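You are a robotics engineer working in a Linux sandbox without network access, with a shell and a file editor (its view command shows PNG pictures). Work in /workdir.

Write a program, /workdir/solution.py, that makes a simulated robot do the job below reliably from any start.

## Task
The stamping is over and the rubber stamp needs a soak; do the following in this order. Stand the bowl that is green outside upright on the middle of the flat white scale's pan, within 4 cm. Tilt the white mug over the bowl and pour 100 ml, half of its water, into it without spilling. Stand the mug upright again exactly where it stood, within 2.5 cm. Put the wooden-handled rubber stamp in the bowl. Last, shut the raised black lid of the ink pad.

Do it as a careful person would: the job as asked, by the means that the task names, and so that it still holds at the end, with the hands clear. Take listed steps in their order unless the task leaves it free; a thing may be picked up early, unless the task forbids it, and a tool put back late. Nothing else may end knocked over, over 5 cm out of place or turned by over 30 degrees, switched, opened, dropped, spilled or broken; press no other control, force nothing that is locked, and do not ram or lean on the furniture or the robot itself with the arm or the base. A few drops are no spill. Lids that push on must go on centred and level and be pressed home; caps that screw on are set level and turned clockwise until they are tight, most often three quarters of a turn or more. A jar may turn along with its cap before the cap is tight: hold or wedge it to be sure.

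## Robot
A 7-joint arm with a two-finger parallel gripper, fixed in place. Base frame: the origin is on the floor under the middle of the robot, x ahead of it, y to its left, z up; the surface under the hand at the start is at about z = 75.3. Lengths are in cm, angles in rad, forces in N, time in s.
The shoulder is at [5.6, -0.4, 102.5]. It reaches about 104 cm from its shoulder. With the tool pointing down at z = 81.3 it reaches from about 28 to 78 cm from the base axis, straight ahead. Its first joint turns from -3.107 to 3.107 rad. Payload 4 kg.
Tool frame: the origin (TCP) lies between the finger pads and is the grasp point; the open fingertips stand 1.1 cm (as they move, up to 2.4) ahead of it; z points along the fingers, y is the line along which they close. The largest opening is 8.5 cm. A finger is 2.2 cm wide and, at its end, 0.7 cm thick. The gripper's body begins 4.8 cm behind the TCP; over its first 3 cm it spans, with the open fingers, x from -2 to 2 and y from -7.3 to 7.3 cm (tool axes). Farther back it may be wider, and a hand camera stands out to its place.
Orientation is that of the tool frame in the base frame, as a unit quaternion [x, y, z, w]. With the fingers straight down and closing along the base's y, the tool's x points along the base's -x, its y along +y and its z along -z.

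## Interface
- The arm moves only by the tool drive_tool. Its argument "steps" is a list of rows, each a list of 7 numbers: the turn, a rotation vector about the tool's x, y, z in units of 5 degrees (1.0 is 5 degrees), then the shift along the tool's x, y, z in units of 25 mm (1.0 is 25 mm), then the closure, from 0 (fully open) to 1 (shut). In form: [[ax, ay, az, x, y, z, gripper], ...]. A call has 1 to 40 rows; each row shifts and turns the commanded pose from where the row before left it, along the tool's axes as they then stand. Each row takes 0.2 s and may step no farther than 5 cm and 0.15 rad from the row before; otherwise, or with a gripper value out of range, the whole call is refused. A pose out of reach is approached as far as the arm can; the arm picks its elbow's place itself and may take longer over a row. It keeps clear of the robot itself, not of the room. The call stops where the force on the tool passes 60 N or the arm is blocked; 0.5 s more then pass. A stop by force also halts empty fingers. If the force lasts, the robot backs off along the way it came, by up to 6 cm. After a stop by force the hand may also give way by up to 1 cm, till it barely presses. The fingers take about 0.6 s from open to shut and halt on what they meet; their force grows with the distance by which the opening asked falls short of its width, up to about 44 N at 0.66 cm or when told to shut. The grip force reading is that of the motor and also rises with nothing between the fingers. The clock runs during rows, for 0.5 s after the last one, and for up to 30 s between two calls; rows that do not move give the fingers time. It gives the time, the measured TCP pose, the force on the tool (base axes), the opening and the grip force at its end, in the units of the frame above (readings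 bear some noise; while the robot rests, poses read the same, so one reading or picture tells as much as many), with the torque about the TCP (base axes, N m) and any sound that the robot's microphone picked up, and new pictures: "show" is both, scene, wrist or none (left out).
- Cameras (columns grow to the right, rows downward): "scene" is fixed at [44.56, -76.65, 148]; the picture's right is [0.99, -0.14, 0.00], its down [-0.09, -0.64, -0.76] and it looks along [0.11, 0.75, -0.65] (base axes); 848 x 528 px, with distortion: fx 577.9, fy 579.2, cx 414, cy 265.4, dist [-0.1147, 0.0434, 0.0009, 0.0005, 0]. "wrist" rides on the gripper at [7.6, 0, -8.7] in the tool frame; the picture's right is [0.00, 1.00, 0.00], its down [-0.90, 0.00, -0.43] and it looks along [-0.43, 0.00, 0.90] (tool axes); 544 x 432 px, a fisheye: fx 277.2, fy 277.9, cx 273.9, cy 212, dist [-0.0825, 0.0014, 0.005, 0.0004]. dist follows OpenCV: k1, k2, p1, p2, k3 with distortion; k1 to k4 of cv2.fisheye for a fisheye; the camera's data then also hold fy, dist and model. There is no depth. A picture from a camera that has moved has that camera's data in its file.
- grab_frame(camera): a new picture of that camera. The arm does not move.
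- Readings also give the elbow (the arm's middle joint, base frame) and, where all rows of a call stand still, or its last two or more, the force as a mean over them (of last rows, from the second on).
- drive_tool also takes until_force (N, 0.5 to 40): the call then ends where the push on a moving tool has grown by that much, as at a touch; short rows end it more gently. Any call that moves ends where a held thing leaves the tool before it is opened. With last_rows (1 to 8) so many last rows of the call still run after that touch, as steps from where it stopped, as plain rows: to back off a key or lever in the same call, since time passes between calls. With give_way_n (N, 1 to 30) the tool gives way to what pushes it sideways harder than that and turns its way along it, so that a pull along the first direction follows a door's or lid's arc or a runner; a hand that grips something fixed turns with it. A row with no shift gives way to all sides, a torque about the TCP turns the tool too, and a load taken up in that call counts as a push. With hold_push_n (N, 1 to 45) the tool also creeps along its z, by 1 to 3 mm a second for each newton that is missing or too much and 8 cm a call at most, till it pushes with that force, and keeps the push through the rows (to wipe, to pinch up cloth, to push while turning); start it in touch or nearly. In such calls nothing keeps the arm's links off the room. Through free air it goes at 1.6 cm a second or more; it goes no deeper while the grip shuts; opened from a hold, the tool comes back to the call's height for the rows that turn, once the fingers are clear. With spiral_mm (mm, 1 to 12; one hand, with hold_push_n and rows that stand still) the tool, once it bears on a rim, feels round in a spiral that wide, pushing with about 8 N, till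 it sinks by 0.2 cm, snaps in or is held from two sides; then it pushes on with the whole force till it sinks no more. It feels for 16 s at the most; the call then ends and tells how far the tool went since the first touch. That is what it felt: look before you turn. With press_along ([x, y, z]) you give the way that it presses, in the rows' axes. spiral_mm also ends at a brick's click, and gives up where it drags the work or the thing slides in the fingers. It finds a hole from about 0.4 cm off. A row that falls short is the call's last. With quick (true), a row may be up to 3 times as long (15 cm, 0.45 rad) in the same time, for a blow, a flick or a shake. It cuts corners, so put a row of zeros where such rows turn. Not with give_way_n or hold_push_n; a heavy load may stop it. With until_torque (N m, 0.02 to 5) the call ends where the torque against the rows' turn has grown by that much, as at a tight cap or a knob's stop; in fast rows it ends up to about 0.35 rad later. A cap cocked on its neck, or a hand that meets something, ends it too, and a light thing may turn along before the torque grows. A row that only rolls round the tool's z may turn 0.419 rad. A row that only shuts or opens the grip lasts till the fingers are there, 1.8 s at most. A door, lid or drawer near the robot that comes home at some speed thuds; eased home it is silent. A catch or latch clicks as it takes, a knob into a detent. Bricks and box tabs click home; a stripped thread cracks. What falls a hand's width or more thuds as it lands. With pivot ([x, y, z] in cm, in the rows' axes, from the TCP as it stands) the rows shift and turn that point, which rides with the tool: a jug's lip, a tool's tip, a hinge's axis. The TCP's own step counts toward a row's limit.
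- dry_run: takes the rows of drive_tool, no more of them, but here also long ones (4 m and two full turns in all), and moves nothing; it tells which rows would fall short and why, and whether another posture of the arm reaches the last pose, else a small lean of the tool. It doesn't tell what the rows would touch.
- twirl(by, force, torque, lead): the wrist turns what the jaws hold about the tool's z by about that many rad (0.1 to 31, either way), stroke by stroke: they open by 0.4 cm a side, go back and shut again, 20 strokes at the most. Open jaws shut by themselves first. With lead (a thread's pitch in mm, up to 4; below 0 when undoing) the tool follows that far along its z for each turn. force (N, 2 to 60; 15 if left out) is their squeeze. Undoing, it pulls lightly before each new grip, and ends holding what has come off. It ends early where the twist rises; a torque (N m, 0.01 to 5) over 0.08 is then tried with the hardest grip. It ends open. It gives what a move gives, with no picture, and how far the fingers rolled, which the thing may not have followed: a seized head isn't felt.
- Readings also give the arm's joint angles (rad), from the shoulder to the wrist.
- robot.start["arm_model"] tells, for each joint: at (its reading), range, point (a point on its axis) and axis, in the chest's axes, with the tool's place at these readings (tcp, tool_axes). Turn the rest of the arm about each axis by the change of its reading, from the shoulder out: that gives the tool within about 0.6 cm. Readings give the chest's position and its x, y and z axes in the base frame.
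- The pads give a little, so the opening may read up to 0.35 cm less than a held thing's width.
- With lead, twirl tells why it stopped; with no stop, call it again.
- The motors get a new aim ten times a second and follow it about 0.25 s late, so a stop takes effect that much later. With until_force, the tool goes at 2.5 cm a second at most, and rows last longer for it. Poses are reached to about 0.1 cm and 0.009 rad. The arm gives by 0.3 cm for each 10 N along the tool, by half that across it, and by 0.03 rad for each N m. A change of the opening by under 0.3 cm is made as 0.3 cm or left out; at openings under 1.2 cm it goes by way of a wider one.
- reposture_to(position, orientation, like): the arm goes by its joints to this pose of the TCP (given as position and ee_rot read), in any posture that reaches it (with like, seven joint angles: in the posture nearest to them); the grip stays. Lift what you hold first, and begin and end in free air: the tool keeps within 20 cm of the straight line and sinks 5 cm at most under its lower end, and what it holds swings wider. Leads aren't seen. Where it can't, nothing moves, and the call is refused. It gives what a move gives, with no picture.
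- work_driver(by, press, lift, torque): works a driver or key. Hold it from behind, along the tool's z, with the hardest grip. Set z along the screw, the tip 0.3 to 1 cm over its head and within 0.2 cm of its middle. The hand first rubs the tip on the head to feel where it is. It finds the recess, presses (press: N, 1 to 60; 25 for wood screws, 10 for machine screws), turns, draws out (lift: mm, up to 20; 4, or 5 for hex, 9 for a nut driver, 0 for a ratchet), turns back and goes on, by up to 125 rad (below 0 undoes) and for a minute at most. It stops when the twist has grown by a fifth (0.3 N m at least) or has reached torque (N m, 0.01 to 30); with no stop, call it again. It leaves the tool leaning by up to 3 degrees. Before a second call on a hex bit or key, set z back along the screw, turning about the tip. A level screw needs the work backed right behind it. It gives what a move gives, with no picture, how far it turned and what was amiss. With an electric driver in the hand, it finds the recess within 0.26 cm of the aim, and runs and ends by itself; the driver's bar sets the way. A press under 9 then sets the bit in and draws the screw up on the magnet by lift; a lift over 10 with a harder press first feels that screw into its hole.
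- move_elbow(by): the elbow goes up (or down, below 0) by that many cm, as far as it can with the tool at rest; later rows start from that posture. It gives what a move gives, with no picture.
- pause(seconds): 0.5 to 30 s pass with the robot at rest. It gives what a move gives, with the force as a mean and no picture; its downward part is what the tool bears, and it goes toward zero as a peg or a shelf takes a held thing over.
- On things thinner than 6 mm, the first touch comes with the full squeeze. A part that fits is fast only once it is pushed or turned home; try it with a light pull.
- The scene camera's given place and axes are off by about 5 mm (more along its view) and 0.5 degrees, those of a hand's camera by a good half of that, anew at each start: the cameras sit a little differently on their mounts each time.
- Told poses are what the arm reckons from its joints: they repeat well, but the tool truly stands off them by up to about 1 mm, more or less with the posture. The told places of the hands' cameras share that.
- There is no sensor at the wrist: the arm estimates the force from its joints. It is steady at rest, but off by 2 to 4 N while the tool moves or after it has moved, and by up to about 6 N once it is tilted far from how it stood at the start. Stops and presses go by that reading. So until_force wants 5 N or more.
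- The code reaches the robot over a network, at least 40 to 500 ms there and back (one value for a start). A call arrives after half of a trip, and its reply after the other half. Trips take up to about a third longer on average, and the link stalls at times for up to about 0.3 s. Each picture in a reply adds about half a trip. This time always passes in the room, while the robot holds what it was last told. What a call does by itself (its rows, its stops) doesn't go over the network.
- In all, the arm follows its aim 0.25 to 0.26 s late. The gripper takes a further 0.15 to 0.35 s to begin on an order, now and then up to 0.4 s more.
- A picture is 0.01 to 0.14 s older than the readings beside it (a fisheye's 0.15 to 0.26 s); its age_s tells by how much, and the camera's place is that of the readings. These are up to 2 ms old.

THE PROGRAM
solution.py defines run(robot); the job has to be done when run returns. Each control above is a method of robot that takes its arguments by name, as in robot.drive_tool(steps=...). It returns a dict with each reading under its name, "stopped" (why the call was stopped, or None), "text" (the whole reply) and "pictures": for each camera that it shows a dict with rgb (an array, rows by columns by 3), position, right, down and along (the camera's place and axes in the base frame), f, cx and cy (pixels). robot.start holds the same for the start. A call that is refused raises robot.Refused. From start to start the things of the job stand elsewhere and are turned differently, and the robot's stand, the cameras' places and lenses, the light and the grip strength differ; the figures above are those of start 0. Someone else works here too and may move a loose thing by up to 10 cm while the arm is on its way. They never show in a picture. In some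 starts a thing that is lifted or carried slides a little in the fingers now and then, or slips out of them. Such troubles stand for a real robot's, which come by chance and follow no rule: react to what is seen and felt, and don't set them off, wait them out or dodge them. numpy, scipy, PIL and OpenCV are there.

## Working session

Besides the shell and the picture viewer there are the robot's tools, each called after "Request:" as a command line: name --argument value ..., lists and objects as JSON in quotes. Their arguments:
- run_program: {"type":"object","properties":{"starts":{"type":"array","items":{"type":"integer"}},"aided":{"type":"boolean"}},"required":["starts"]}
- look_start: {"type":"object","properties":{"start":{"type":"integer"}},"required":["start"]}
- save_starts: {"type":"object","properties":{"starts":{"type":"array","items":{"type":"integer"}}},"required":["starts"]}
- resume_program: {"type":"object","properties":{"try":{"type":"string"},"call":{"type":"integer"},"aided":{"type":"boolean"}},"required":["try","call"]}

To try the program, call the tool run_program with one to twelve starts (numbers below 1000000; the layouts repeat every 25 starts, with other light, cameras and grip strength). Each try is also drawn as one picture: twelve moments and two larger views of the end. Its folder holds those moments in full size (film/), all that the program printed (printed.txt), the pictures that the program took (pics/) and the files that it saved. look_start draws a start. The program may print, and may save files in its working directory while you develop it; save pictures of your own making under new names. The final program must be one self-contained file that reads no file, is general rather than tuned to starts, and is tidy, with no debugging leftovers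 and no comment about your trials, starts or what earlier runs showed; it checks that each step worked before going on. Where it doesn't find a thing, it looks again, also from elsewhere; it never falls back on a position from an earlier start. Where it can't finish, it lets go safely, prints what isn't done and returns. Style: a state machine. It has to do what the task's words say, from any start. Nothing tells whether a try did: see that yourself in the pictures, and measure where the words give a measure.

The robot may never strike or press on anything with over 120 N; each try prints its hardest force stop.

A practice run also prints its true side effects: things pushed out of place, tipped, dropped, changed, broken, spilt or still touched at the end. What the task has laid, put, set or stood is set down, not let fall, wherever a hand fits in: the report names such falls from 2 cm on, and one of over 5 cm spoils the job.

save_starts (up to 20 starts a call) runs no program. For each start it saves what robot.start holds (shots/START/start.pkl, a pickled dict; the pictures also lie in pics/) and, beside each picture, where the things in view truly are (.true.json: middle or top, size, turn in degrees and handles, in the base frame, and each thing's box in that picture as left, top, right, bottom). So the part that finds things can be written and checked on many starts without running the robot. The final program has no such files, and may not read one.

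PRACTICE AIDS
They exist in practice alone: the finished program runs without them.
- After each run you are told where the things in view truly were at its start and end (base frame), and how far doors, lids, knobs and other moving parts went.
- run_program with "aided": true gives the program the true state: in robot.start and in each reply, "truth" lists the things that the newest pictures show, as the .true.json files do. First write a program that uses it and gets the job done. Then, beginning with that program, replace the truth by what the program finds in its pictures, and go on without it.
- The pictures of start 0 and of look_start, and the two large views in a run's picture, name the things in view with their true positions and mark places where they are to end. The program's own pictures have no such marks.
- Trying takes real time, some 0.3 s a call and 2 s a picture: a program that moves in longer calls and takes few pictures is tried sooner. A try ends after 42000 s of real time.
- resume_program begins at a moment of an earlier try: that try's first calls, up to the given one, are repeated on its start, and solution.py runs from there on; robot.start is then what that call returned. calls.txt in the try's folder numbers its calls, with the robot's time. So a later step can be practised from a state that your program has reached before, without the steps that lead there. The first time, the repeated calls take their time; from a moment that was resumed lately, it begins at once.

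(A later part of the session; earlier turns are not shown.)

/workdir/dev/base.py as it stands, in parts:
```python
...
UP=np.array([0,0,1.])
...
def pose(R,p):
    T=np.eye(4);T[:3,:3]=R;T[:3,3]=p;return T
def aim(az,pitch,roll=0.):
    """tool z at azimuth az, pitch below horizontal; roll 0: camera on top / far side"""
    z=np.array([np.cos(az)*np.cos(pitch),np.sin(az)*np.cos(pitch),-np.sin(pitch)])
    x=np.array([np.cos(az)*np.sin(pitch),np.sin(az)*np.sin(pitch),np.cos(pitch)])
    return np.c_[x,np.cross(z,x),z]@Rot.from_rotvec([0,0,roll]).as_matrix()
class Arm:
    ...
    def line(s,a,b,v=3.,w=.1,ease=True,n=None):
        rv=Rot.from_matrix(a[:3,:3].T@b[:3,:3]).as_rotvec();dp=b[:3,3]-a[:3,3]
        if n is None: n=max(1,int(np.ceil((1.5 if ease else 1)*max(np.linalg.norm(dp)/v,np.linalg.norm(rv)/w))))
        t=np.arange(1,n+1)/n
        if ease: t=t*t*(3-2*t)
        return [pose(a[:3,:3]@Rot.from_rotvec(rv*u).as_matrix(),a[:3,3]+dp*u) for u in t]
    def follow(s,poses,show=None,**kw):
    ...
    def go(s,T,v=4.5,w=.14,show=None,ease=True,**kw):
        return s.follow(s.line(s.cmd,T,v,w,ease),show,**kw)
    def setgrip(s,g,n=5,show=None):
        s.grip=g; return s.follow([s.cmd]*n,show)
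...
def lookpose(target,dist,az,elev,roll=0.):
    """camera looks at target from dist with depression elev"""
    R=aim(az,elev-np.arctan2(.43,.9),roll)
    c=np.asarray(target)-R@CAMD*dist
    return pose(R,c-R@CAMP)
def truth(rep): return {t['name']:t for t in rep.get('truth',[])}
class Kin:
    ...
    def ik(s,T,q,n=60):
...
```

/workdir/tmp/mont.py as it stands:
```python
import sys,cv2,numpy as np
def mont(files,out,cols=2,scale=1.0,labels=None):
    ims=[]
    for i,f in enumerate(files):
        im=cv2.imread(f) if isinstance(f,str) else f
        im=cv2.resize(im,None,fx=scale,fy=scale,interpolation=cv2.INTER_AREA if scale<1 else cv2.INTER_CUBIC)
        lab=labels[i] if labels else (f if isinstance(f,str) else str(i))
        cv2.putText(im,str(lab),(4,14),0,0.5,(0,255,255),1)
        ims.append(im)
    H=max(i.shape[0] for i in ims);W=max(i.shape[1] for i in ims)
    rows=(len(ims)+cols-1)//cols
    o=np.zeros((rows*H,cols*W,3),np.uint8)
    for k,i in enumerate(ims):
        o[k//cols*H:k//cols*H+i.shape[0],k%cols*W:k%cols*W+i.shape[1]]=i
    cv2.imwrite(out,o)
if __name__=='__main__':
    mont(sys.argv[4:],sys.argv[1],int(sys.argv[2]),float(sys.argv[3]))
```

```bash
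cd /workdir && ls runs/003_start0 runs/003_start0/pics | head -60; head -c 5000 runs/003_start0/printed.txt; cat runs/003_start0/calls.txt | head -8; python3 tmp/mont.py tmp/a.png 3 1.1 runs/003_start0/pics/*wrist.png
```

```text
runs/003_start0:
calls.txt
film
film.png
pics
printed.txt
solution.py

runs/003_start0/pics:
000_scene.json
000_scene.png
000_wrist.json
000_wrist.png
006_scene.json
006_scene.png
006_wrist.json
006_wrist.png
009_scene.json
009_scene.png
009_wrist.json
009_wrist.png
012_scene.json
012_scene.png
012_wrist.json
012_wrist.png
015_scene.json
015_scene.png
015_wrist.json
015_wrist.png
018_scene.json
018_scene.png
018_wrist.json
018_wrist.png
021_scene.json
021_scene.png
021_wrist.json
021_wrist.png
024_scene.json
024_scene.png
024_wrist.json
024_wrist.png
028_scene.json
028_scene.png
028_wrist.json
028_wrist.png
dict_keys(['stopped', 'text', 'time', 'position', 'ee_rot', 'ft_force', 'torque', 'grip_width', 'gripper_force', 'joint angles', 'elbow', 'chest position', 'chest axes', 'truth', 'pictures', 'arm_model'])
[{'name': 'weighing bowl', 'centre': [77.0, 5.0, 77.5], 'size': [12.5, 12.3, 5.0], 'yaw': 180.0, 'tilt': 0, 'foot_top_z': [75.0, 80.0]}, {'name': 'table scale pan', 'top': [83.0, -24.7, 76.8], 'size': [14.6, 14.0], 'yaw': 0.0}, {'name': 'mug', 'centre': [62.1, -4.5, 79.7], 'size': [11.6, 7.8, 9.5], 
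[-5.39874821e-01  1.84108663e-01  1.45137575e-07  1.43019169e+00
 -9.11755544e-02  1.37779365e+00  5.50906166e-01] 5.895930237602147e-06
time: 8.9
position: [44.98, -20.02, 112.01]
ee_rot: [0.996, 0.0, 0.086, -0.001]
ft_force: [-0.3, 1.0, -0.7]
torque: [-0.45, 0.08, -0.06]
grip_width: 8.53
gripper_force: 0.0
joint angles: [-0.569, 0.187, -0.033, 1.428, -0.086, 1.381, 0.546]
elbow: [12.28, -4.6, 143.78]
chest position: [0.01, -0.0, 102.48]
chest axes: [[1.0, 0.0, 0.0], [0.0, 1.0, 0.0], [0.0, 0.0, 1.0]]
{'stopped': None, 'text': 'would fall short: row 1 (row 1: joint 4 at its end (1 is at the shoulder); short by 26.8 cm and 0.105 rad; no clear posture reaches the last pose from here)', 'would fall short': 'row 1 (row 1: joint 4 at its end (1 is at the shoulder); short by 26.8 cm and 0.105 rad; no clear posture reaches the last pose from here)', 'truth': [{'name': 'weighing bowl', 'centre': [77.0, 5.0, 77.5], 'size': [12.5, 12.3, 5.0], 'yaw': 180.0, 'tilt': 0, 'foot_top_z': [75.0, 80.0]}, {'name': 'table scale pan', 'top': [83.0, -24.7, 76.8], 'size': [14.6, 14.0], 'yaw': 0.0}, {'name': 'mug', 'centre': [62.1, -4.5, 79.7], 'size': [11.6, 7.8, 9.5], 'yaw': 5.0, 'tilt': 0, 'foot_top_z': [75.0, 84.5], 'handles': [[67.4, -4.0, 80.5]]}, {'name': 'rubber stamp', 'centre': [65.8, -36.9, 78.9], 'size': [6.2, 3.2, 7.8], 'yaw': 164.0, 'tilt': 0, 'foot_top_z': [75.0, 82.8], 'handles': [[65.8, -36.9, 81.1]]}, {'name': 'ink pad lid', 'centre': [50.4, -27.9, 79.6], 'handles': [[50.4, -27.6, 83.2]], 'moves': 'turns', 'axis': [-1.0, -0.07, 0.0], 'pivot': [50.5, -29.5, 76.2], 'now': 100.0, 'shut_open': [0.0, 180.0]}, {'name': 'batch card', 'centre': [50.5, -13.5, 75.1], 'size': [12.7, 7.6, 0.1], 'yaw': -2.0, 'tilt': 0, 'foot_top_z': [75.0, 75.1]}, {'name': 'ink pad', 'centre': [50.7, -33.2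, 75.8], 'size': [11.0, 7.2, 1.6], 'yaw': 4.0, 'tilt': 0, 'foot_top_z': [75.0, 76.6]}, {'name': 'lid', 'centre': [66.0, -16.0, 78.6], 'size': [13.0, 8.5, 1.7], 'yaw': -172.0, 'tilt': 0, 'foot_top_z': [77.8, 79.5]}, {'name': 'sponge', 'centre': [38.0, -2.0, 76.6], 'corners': [[35.8, -6.9, 76.7], [41.7, -5.9, 75.3], [40.2, 2.9, 75.3], [34.3, 1.9, 75.3]], 'top_z': 78.2}, {'name': 'sample box', 'centre': [66.0, -16.0, 76.9], 'size': [12.2, 7.7, 3.8], 'yaw': -172.0, 'tilt': 0, 'foot_top_z': [75.0, 78.8]}, {'name': 'flask cup', 'centre': [33.0, -57.0, 94.2], 'size': [6.8, 6.6, 5.6], 'yaw': 180.0, 'tilt': 0, 'foot_top_z': [91.4, 97.0]}], 'pictures': {}}
-> [ 60.7 -13.4 110.8] [-0.27  0.19  0.    1.63 -0.09  0.7   0.15]
t 9.9 pos [44.99, -20.03, 111.98] err [-0.01  0.03  0.02] [ 0.23 -0.13  0.02] F [-0.2, 1.0, -0.6] M [-0.46, 0.08, -0.06] w 8.53 0.1 q [-0.569, 0.187, -0.033, 1.428, -0.086, 1.381, 0.546]
t 11.9 pos [60.69, -13.34, 110.8] err [ 0.02 -0.02 -0.02] [-0.13 -0.11 -0.16] F [-0.5, -0.7, -0.4] M [-0.15, 0.04, -0.03] w 8.53 0.1 q [-0.339, 0.192, -0.084, 1.628, -0.051, 0.705, 0.117]
t 12.8 pos [60.68, -13.32, 110.78] err [-0.   -0.04 -0.01] [-0.01 -0.01 -0.13] F [-0.4, -0.7, -0.5] M [-0.15, 0.04, -0.02] w 8.53 0.1 q [-0.339, 0.192, -0.084, 1.63, -0.051, 0.703, 0.117]
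-> [68.9  6.4 88.4] [ 0.26  0.66  0.    1.99 -0.8  -0.47  0.46]
t 13.8 pos [60.69, -13.32, 110.78] err [ 0.01 -0.04 -0.  ] [-0.01 -0.01 -0.13] F [-0.4, -0.7, -0.5] M [-0.14, 0.04, -0.02] w 8.53 0.0 q [-0.339, 0.192, -0.084, 1.63, -0.051, 0.703, 0.117]
t 16.5 pos [68.91, 6.45, 97.0] err [ 0.02 -0.02  0.03] [ 0.07  0.23 -0.06] F [1.0, -0.8, 0.0] M [-0.22, 0.37, 0.05] w 8.53 0.1 q [0.784, 0.564, 0.754, 1.937, 0.41, -0.07, -0.876]
t 17.7 pos [68.91, 6.39, 88.29] err [-0.02  0.04  0.08] [ 0.07  0.23 -0.06] F [1.0, 0.6, 1.1] M [-0.3, 0.61, -0.13] w 8.53 0.0 q [0.787, 0.787, 0.785, 2.009, 0.297, -0.318, -0.894]
-> [58.  -4.5 90.6] [-0.13  0.4  -0.    2.05 -0.37  0.18  0.47]
t 19.1 pos [68.87, 6.44, 97.05] err [ 0.04 -0.01 -0.03] [ 0.22  0.07 -0.13] F [0.8, 0.7, -1.1] M [-0.16, 0.37, -0.26] w 8.53 0.0 q [0.778, 0.559, 0.745, 1.937, 0.374, -0.068, -0.834]
t 21.2 pos [57.92, -4.46, 97.02] err [-0.02 -0.04 -0.04] [-0.16 -0.05 -0.28] F [0.9, 1.1, 0.0] M [-0.24, 0.33, -0.21] w 8.53 0.0 q [-0.405, 0.305, -0.354, 1.941, 0.154, 0.386, -0.028]
t 22.4 pos [57.96, -4.47, 90.52] err [-0.02 -0.03  0.04] [-0.05 -0.05 -0.25] F [0.8, 0.2, -0.4] M [-0.27, 0.19, -0.02] w 8.53 0.1 q [-0.305, 0.414, -0.236, 2.039, 0.225, 0.173, -0.094]
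-> [ 55.6 -12.1  88.8] [-0.79  0.81  0.    1.82 -1.22  1.17  2.59]
t 23.9 pos [57.94, -4.45, 96.98] err [-0.02 -0.05  0.01] [-0.19 -0.05 -0.17] F [1.0, 0.0, -1.3] M [-0.28, 0.38, -01 8.9 s reposture_to
2 9.1 s dry_run
3 9.9 s drive_tool
4 11.9 s drive_tool
5 12.8 s drive_tool
6 13.8 s drive_tool
7 16.5 s drive_tool
8 17.7 s drive_tool
```

View /workdir/tmp/a.png

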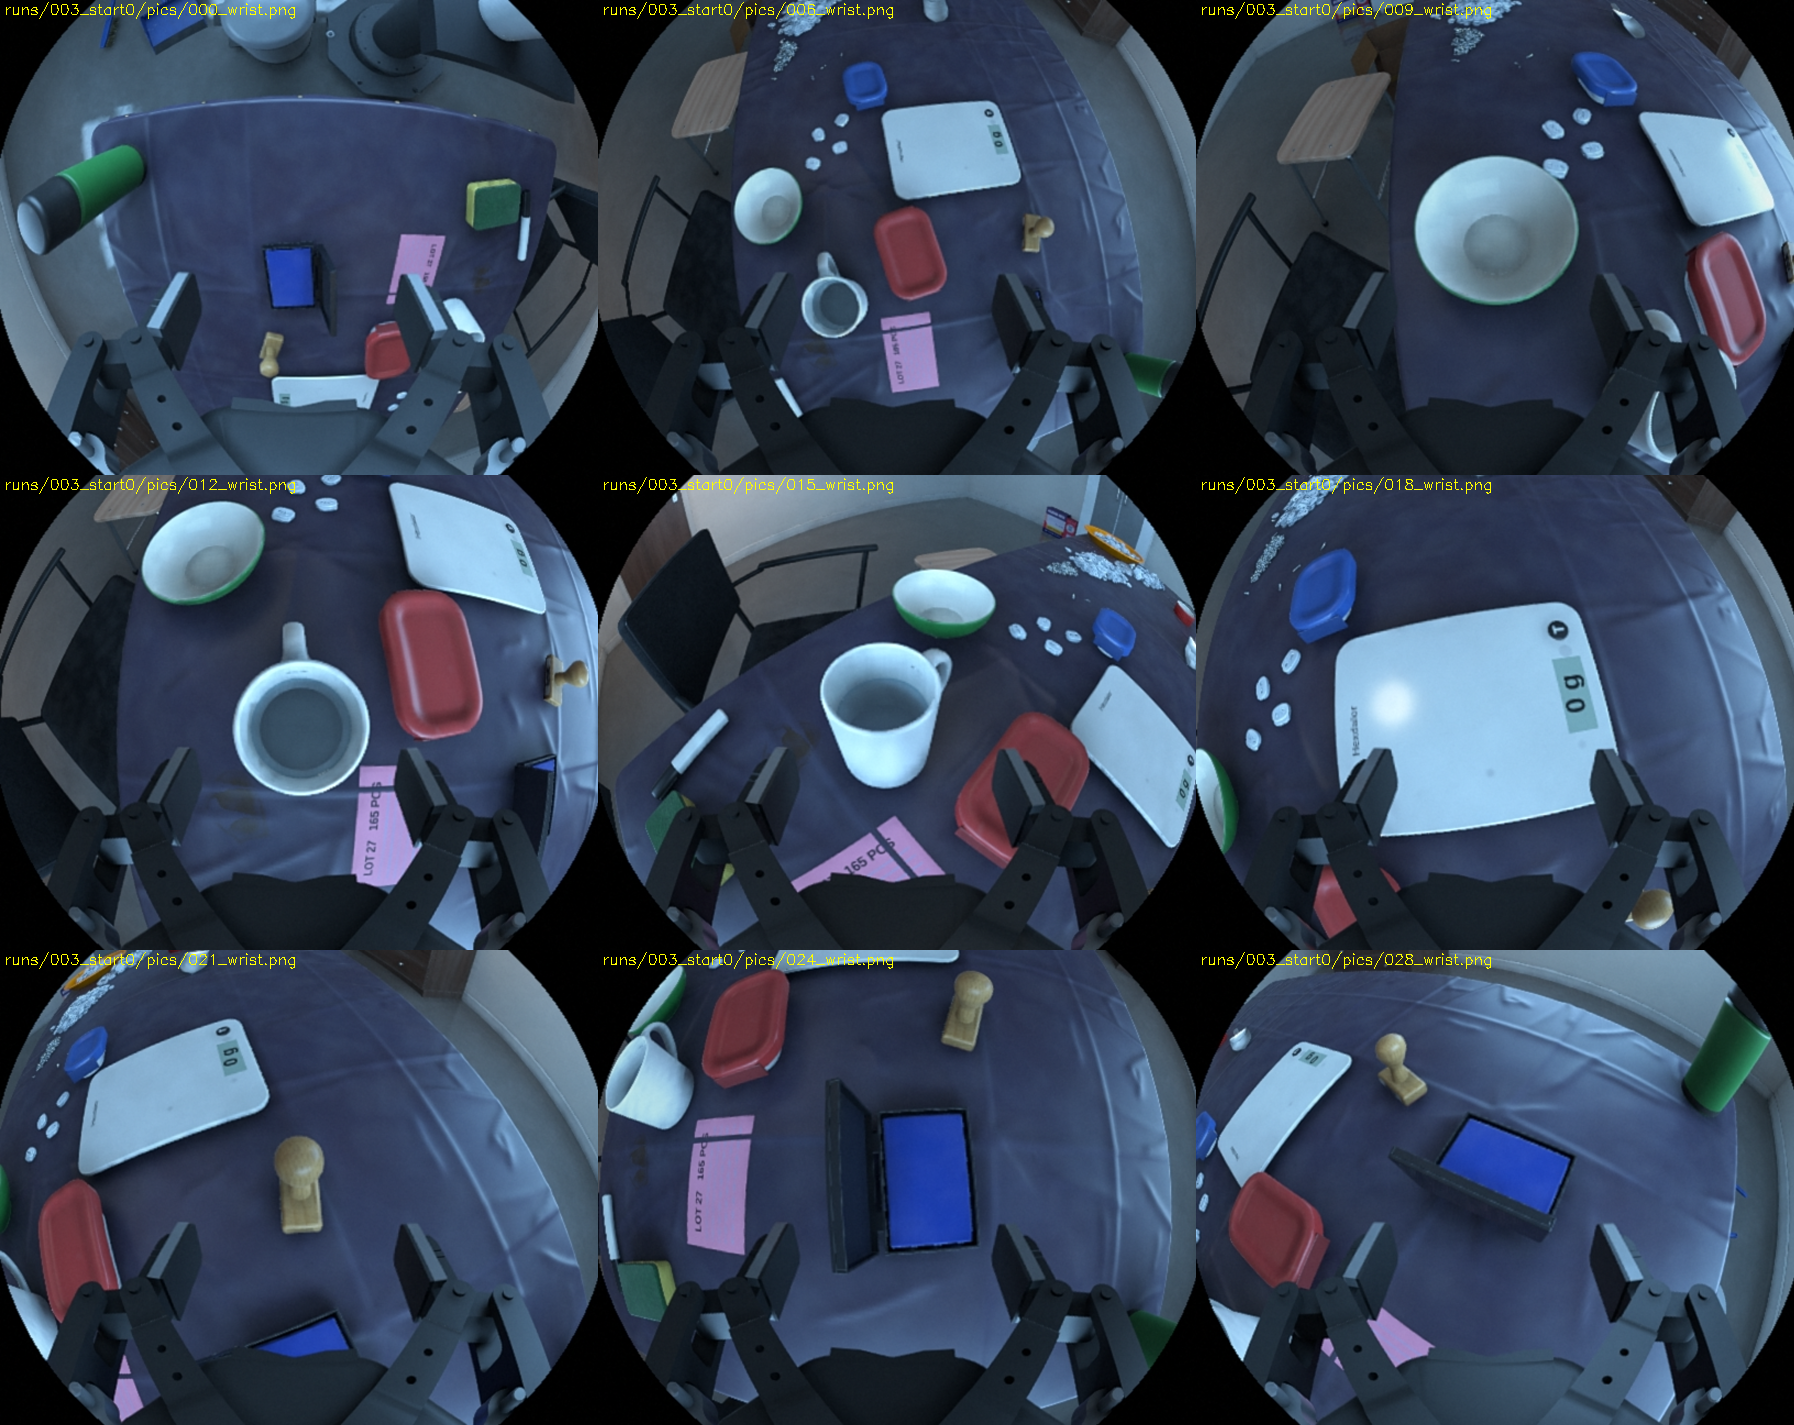

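```bash
cd /workdir && cat > dev/cam.py <<'E'
import numpy as np, cv2, json
class Cam:
    def __init__(s,d,rgb=None):
        s.p=np.array(d['position'],float);s.R=np.array([d['right'],d['down'],d['along']],float)
        s.f=np.array([d['f'],d['fy']]);s.c=np.array([d['cx'],d['cy']]);s.k=np.array(d['dist'],float);s.fish=d['model']=='fisheye';s.rgb=rgb
    def proj(s,P):
        X=(np.asarray(P,float)-s.p)@s.R.T;k=s.k
        if s.fish:
            r=np.hypot(X[...,0],X[...,1])+1e-9;t=np.arctan2(r,X[...,2]);t2=t*t
            u=X[...,:2]*(t*(1+t2*(k[0]+t2*(k[1]+t2*(k[2]+t2*k[3]))))/r)[...,None]
        else:
            x=X[...,0]/X[...,2];y=X[...,1]/X[...,2];r2=x*x+y*y;g=1+r2*(k[0]+r2*(k[1]+r2*k[4]))
            u=np.stack([x*g+2*k[2]*x*y+k[3]*(r2+2*x*x),y*g+k[2]*(r2+2*y*y)+2*k[3]*x*y],-1)
        return u*s.f+s.c
    def warp(s,o,ex,ey,w,h,ppc):
        u=(np.arange(int(w*ppc))+.5)/ppc-w/2;v=(np.arange(int(h*ppc))+.5)/ppc-h/2
        P=np.asarray(o,float)+u[None,:,None]*np.asarray(ex,float)-v[:,None,None]*np.asarray(ey,float)
        m=s.proj(P).astype(np.float32);return cv2.remap(s.rgb,m[...,0],m[...,1],cv2.INTER_CUBIC)
def load(path): return Cam(json.load(open(path+'.json')),cv2.imread(path+'.png'))
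def grid(im,w,h,ppc,gain=1.):
    im=np.clip(im*float(gain),0,255).astype(np.uint8);o=im.copy()
    for x in range(-int(w/2),int(w/2)+1): cv2.line(o,(int((x+w/2)*ppc),0),(int((x+w/2)*ppc),9999),(0,0,255) if x%5==0 else (0,255,255),1)
    for y in range(-int(h/2),int(h/2)+1): cv2.line(o,(0,int((y+h/2)*ppc)),(9999,int((y+h/2)*ppc)),(0,0,255) if y%5==0 else (0,255,255),1)
    return cv2.addWeighted(im,.75,o,.25,0)
def side(c,o,w,h,ppc):
    d=np.array(o)-c.p;d[2]=0;d/=np.linalg.norm(d)
    return c.warp(o,np.cross(d,[0,0,1]),[0,0,1],w,h,ppc)
E
python3 - <<'E'
import sys;sys.path[:0]=['dev','tmp']
from cam import *;from mont import mont
R='runs/003_start0/pics/'
ims=[]
ims.append(grid(load(R+'018_wrist').warp([83,-26.5,76.8],[1,0,0],[0,1,0],24,24,25),24,24,25))
c,s=np.cos(np.radians(4)),np.sin(np.radians(4))
ims.append(grid(load(R+'024_wrist').warp([50.7,-33.2,76.6],[c,s,0],[-s,c,0],15,15,40),15,15,40,1.8))
ims.append(grid(load(R+'012_wrist').warp([60.2,-4.67,84.5],[1,0,0],[0,1,0],15,15,40),15,15,40))
ims.append(grid(load('shots/19/pics/000_scene').warp([64.1,-3.5,80],[.99,-.12,0],[0,0,1],15,15,40),15,15,40))
ims.append(grid(side(load('shots/19/pics/000_scene'),[72.8,-36.1,80],15,15,40),15,15,40,1.3))
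ims.append(grid(side(load('shots/19/pics/000_scene'),[82,5,80],15,15,40),15,15,40,1.3))
mont(ims,'tmp/a.png',3)
ims=[]
import pickle
for s,ex in ((20,[0,1,0]),(2,[0,1,0]),(16,[1,0,0]),(4,[1,0,0])):
    st=pickle.load(open(f'shots/{s}/start.pkl','rb'))
    ims.append(grid(load(f'shots/{s}/pics/000_scene').warp(np.array(st['position'])+[0,0,10],ex,[0,0,1],30,30,15),30,30,15,2))
mont(ims,'tmp/b.png',4)
E
```

```text
(no output)
```

View /workdir/tmp/a.png

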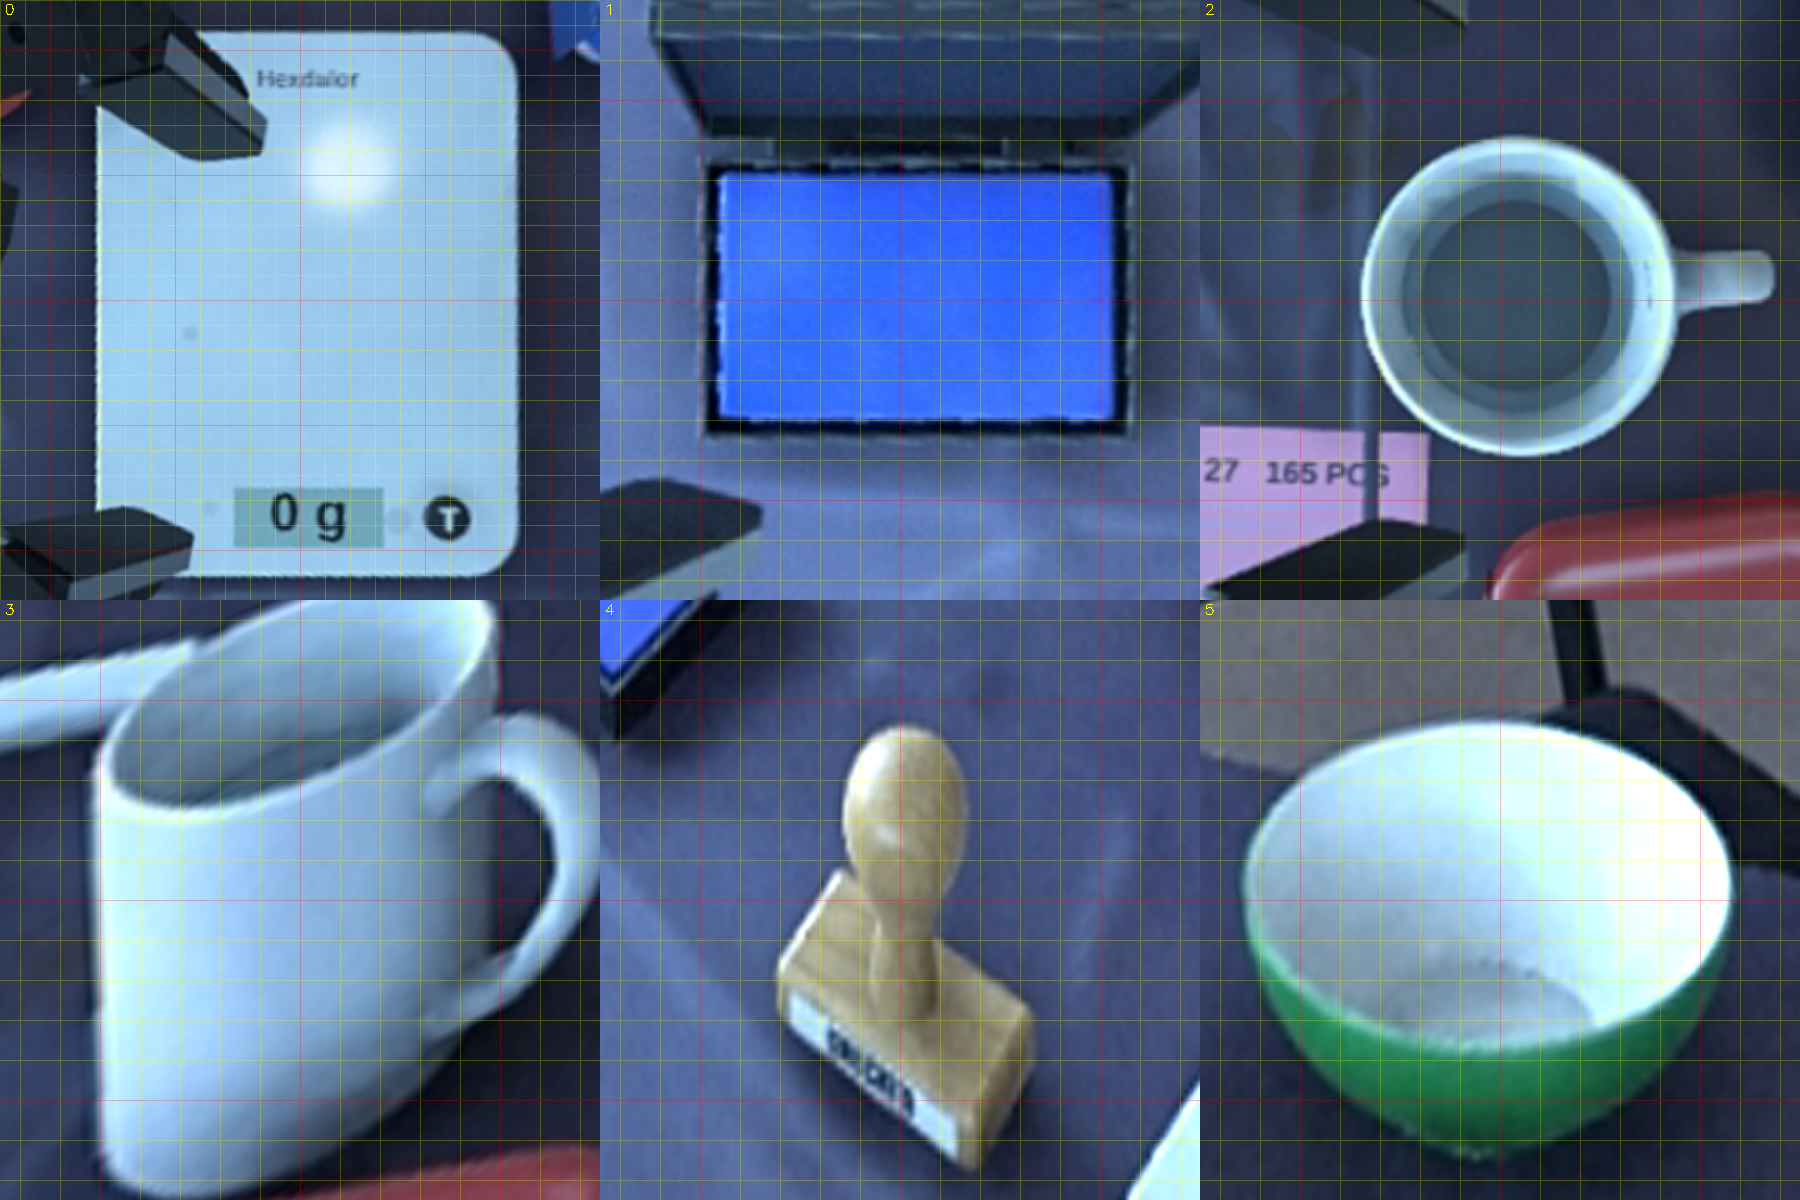

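View /workdir/tmp/b.png

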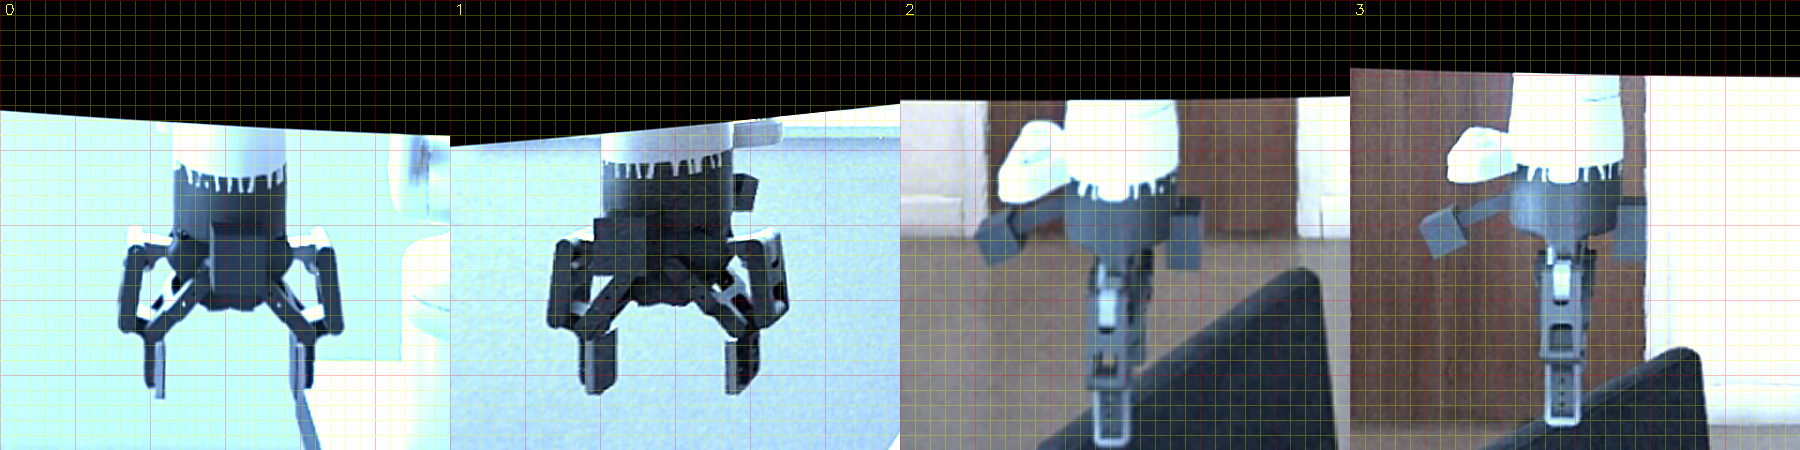

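```bash
cd /workdir
cat > dev/exp2.py <<'E'
def show(a,*names):
    t=truth(a.last)
    for n in names: print('   TRUE',t.get(n))
def horiz(az): return np.array([np.cos(az),np.sin(az),0.])
def shift(T,d): U=T.copy();U[:3,3]+=d;return U
def run(robot):
    a=Arm(robot); r=np.radians; K=Kin(robot.start); tr=truth(robot.start)
    T=pose(aim(0,r(65),0),[60,-10,105])
    q,e=K.ik(T,[-.4,.3,0,1.5,0,1.2,0])
    a.last=robot.reposture_to(position=T[:3,3].tolist(),orientation=Rot.from_matrix(T[:3,:3]).as_quat().tolist(),like=q.tolist());a.cmd=T
    b=np.array(tr['weighing bowl']['centre']);b[2]=75
    al=r(25);be=r(30);u=horiz(r(-100));t=np.cross(UP,u)
    n=u*np.cos(al)-UP*np.sin(al);d=-u*np.sin(al)-UP*np.cos(al)
    z=d*np.cos(be)+t*np.sin(be);y=n;R=np.c_[np.cross(y,z),y,z]
    G=pose(R,b+u*6.1+UP*5.0)
    a.grip=.5
    a.go(shift(G,-z*7),show='both')
    a.go(G,v=2,show='both')
    a.setgrip(1.,6,'both');show(a,'weighing bowl')
    a.go(shift(G,UP*6),v=1.5,show='both');show(a,'weighing bowl')
    p=np.array(tr['table scale pan']['top'])
    M=pose(Rot.from_rotvec(UP*r(-35)).as_matrix(),p)@pose(np.eye(3),-b)@G
    a.go(shift(M,UP*4.2),v=2.5,show='both');show(a,'weighing bowl')
    a.go(shift(M,UP*1.),v=1)
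    a.go(shift(M,-UP*.8),v=.2,ease=False,until_force=6,show='both');show(a,'weighing bowl')
    a.setgrip(.6,6,'both');show(a,'weighing bowl')
    a.go(shift(a.cmd,-M[:3,2]*7),v=1.5,show='both');show(a,'weighing bowl')
    a.grip=0
    a.go(lookpose(p+[0,-10,0],22,r(-20),r(75)),show='both')
    m=tr['mug'];h=horiz(r(m['yaw']));c=np.array(m['centre'])-1.9*h;c[2]=75
    G=pose(aim(r(5),r(45)),c+UP*7.2);f=horiz(r(5))
    a.go(shift(G,-f*7+UP*10))
    a.go(shift(G,-f*7),show='both')
    a.go(G,v=1,show='both');show(a,'mug')
    a.setgrip(1.,6,'both');show(a,'mug')
    a.go(shift(G,UP*8),v=1,show='both');show(a,'mug')
    psi=r(-60); lip=horiz(r(5)+psi)
    L=pose(np.c_[lip,np.cross(UP,lip),UP],c+UP*9.5+lip*3.9)
    LG=np.linalg.inv(L)@G
    l=horiz(r(-100))
    def at(th):
        R=np.c_[l,np.cross(UP,l),UP]@Rot.from_rotvec([0,th,0]).as_matrix()
        return pose(R,p-l*2+UP*(5.8+min(9.5*np.cos(th),4.2/max(np.tan(th),1e-3))))@LG
    a.go(at(0),v=2.5,w=.08,show='both');show(a,'mug')
    a.follow([at(r(x)) for x in np.linspace(0,38,14)[1:]],show='both');show(a,'mug')
    th=38
    for nx in (42,46,50,54,58,62):
        a.follow([at(r(x)) for x in np.linspace(th,nx,6)[1:]]+[at(r(nx))]*10,show='both');show(a,'mug','weighing bowl');th=nx
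    print(a.last['text'])
    a.follow([at(r(x)) for x in np.linspace(th,0,20)[1:]],show='both');show(a,'mug')
    a.go(shift(G,UP*8),v=2.5,w=.08)
    a.go(shift(G,UP*1),v=1.5)
    a.go(shift(G,-UP*.8),v=.2,ease=False,until_force=6,show='both');show(a,'mug')
    a.setgrip(0.,6)
    a.go(shift(a.cmd,-f*7),v=1,show='both');show(a,'mug')
    a.go(shift(a.cmd,UP*12))
    a.go(lookpose(p+[0,-6,0],22,r(-20),r(75)),show='both')
    s=np.array(tr['rubber stamp']['centre']);s[2]=75
    G=pose(aim(r(-20),r(55)),s+UP*6.3)
    a.grip=.3
    a.go(shift(G,UP*8));a.go(G,v=1.5,show='both');a.setgrip(1.,6,'both');show(a,'rubber stamp')
    a.go(shift(G,UP*9),v=1.5,show='both');show(a,'rubber stamp')
    M=shift(G,p-s+UP*.7)
    a.go(shift(M,UP*7),v=2.5,show='both');a.go(shift(M,UP*1.2),v=1.5)
    a.go(shift(M,-UP*.8),v=.2,ease=False,until_force=6,show='both');show(a,'rubber stamp')
    a.setgrip(.4,6,'both');a.go(shift(a.cmd,UP*10),v=1.5,show='both');show(a,'rubber stamp')
    lid=tr['ink pad lid'];hp=np.array(lid['pivot']);back=horiz(r(94))
    R=aim(r(4),r(80));a.grip=1.
    def tip(ang,rad=5.8,off=1.2):
        e=back*-np.cos(ang)+UP*np.sin(ang);n=back*np.sin(ang)+UP*np.cos(ang)
        return pose(R,hp+e*rad+n*off-R[:,2]*2.0)
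    a.go(shift(tip(r(115)),UP*10));a.go(tip(r(115)),v=1.5,show='both')
    for hi,lo in ((115,95),(95,80),(80,60),(60,30),(30,0)):
        a.follow([tip(r(x)) for x in np.linspace(hi,lo,9)[1:]],show='both');show(a,'ink pad lid','ink pad')
    a.go(shift(a.cmd,-UP*1.5),v=.2,ease=False,until_force=8,show='both');show(a,'ink pad lid','ink pad');print(a.last['text'])
    a.go(shift(a.cmd,UP*12),show='both');show(a,'ink pad lid','ink pad')
E
cat dev/base.py dev/exp2.py > solution.py
```

```text
(no output)
```

Request:
run_program --starts '[0]' --aided true

```text
start 0: the program ran to its end; ended at 145 s after 50 calls; force stops 0; side effects: none; picture: runs/004_start0/film.png
truly, at the start (base frame, cm): weighing bowl middle [77.0, 5.0, 77.5], turned 180.0 degrees; table scale pan top [83.0, -24.7, 76.8], turned 0.0 degrees; mug middle [62.1, -4.5, 79.7], turned 5.0 degrees; rubber stamp middle [65.8, -36.9, 78.9], turned 164.0 degrees; ink pad lid middle [50.4, -27.9, 79.6], turned to 100.0 degrees (shut 0.0, open 180.0); flask cup middle [33.0, -57.0, 94.2], turned 180.0 degrees; vacuum flask middle [33.0, -57.0, 85.4], turned 180.0 degrees; ink pad middle [50.7, -33.2, 75.8], turned 4.0 degrees; batch card middle [50.5, -13.5, 75.1], turned -2.0 degrees; sponge middle [38.0, -2.0, 76.6]; lid middle [66.0, -16.0, 78.6], turned -172.0 degrees
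truly, at the end (base frame, cm): weighing bowl middle [83.5, -24.4, 79.3], turned 138.0 degrees; table scale pan top [83.0, -24.7, 76.8], turned 0.0 degrees; mug middle [61.9, -4.3, 79.7], turned 5.0 degrees; rubber stamp middle [83.6, -24.2, 81.7], turned 166.0 degrees; ink pad lid middle [50.9, -33.2, 77.2], turned to -0.0 degrees (shut 0.0, open 180.0); ink pad middle [50.9, -33.3, 75.8], turned 4.0 degrees; batch card middle [50.5, -13.5, 75.1], turned -2.0 degrees; flask cup middle [33.0, -57.0, 94.2], turned 180.0 degrees; lid middle [66.0, -16.0, 78.6], turned -172.0 degrees; vacuum flask middle [33.0, -57.0, 85.4], turned 180.0 degrees; sample box middle [66.0, -16.0, 76.9], turned -172.0 degrees; table scale middle [83.0, -26.5, 75.9], turned 0.0 degrees; sponge middle [38.0, -2.0, 76.6]; table scale tare button middle [88.5, -35.1, 76.9], slid to -0.0 (shut 0.0, open 0.2)
truly, parts that move: ink pad lid turns from 0 (shut) to 180 (open) degrees: 100 at the start, -0 to 100 on the way, -0 at the end; fitted cord lock slider slides from 0 (shut) to 3 (open) mm: -0 at the start, -0 to -0 on the way, -0 at the end; table scale tare button slides from 0 (shut) to 2 (open) mm: -0 at the start, -0 to -0 on the way, -0 at the end
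': [0.0, 180.0]}
   TRUE {'name': 'ink pad', 'centre': [50.7, -33.2, 75.8], 'size': [11.0, 7.2, 1.6], 'yaw': 4.0, 'tilt': 0, 'foot_top_z': [75.0, 76.6]}
t 141.2 pos [50.32, -35.27, 80.01] err [-0.12 -0.06 -0.67] [ 0.48 -0.46 -0.1 ] F [-2.7, 3.7, 10.3] M [-0.17, 0.35, -0.17] w 0.0 34.2 q [-0.726, 0.798, 0.028, 1.518, -0.218, 0.73, 0.972]
   TRUE {'name': 'ink pad lid', 'centre': [50.8, -33.2, 77.2], 'handles': [[51.1, -36.7, 77.0]], 'moves': 'turns', 'axis': [-1.0, -0.07, 0.0], 'pivot': [50.6, -29.6, 76.2], 'now': -0.0, 'shut_open': [0.0, 180.0]}
   TRUE {'name': 'ink pad', 'centre': [50.8, -33.2, 75.8], 'size': [11.0, 7.2, 1.6], 'yaw': 4.0, 'tilt': 0, 'foot_top_z': [75.0, 76.6]}
STOPPED stopped in row 4: the force on the tool changed by as much as was asked; the commanded pose now lies on the row's line, as far along as the tool got
t 142.9 pos [50.34, -35.35, 80.07] err [ 0.17  0.02 -2.21] [ 0.36 -0.57  0.01] F [-0.6, 1.2, 2.3] M [-0.05, 0.14, -0.17] w 0.0 34.0 q [-0.728, 0.798, 0.028, 1.517, -0.216, 0.731, 0.97]
   TRUE {'name': 'ink pad lid', 'centre': [50.9, -33.2, 77.2], 'handles': [[51.1, -36.8, 77.0]], 'moves': 'turns', 'axis': [-1.0, -0.07, 0.0], 'pivot': [50.6, -29.7, 76.2], 'now': -0.0, 'shut_open': [0.0, 180.0]}
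   TRUE {'name': 'ink pad', 'centre': [50.9, -33.3, 75.8], 'size': [11.0, 7.2, 1.6], 'yaw': 4.0, 'tilt': 0, 'foot_top_z': [75.0, 76.6]}
time: 142.9
position: [50.34, -35.35, 80.07]
ee_rot: [0.996, 0.035, 0.082, -0.006]
ft_force: [-0.6, 1.2, 2.3]
torque: [-0.05, 0.14, -0.17]
grip_width: 0.0
gripper_force: 34.0
joint angles: [-0.728, 0.798, 0.028, 1.517, -0.216, 0.731, 0.97]
elbow: [28.1, -20.41, 131.91]
joints allow a turn about the tool's z of: [4.712, -2.967]
chest position: [0.01, -0.0, 102.48]
chest axes: [[1.0, 0.0, 0.0001], [0.0, 1.0, 0.0], [-0.0001, 0.0, 1.0]]
stopped in row 4: the force on the tool changed by as much as was asked; the commanded pose now lies on the row's line, as far along as the tool got
t 144.5 pos [50.24, -35.33, 92.04] err [-0.1  -0.03  0.01] [ 0.01 -0.   -0.11] F [0.3, 1.0, -0.6] M [-0.36, 0.31, -0.38] w 0.0 34.8 q [-0.716, 0.634, 0.049, 1.393, -0.182, 1.016, 0.913]
   TRUE {'name': 'ink pad lid', 'centre': [50.9, -33.2, 77.2], 'handles': [[51.1, -36.8, 77.0]], 'moves': 'turns', 'axis': [-1.0, -0.07, 0.0], 'pivot': [50.6, -29.7, 76.2], 'now': -0.0, 'shut_open': [0.0, 180.0]}
   TRUE {'name': 'ink pad', 'centre': [50.9, -33.3, 75.8], 'size': [11.0, 7.2, 1.6], 'yaw': 4.0, 'tilt': 0, 'foot_top_z': [75.0, 76.6]}
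```

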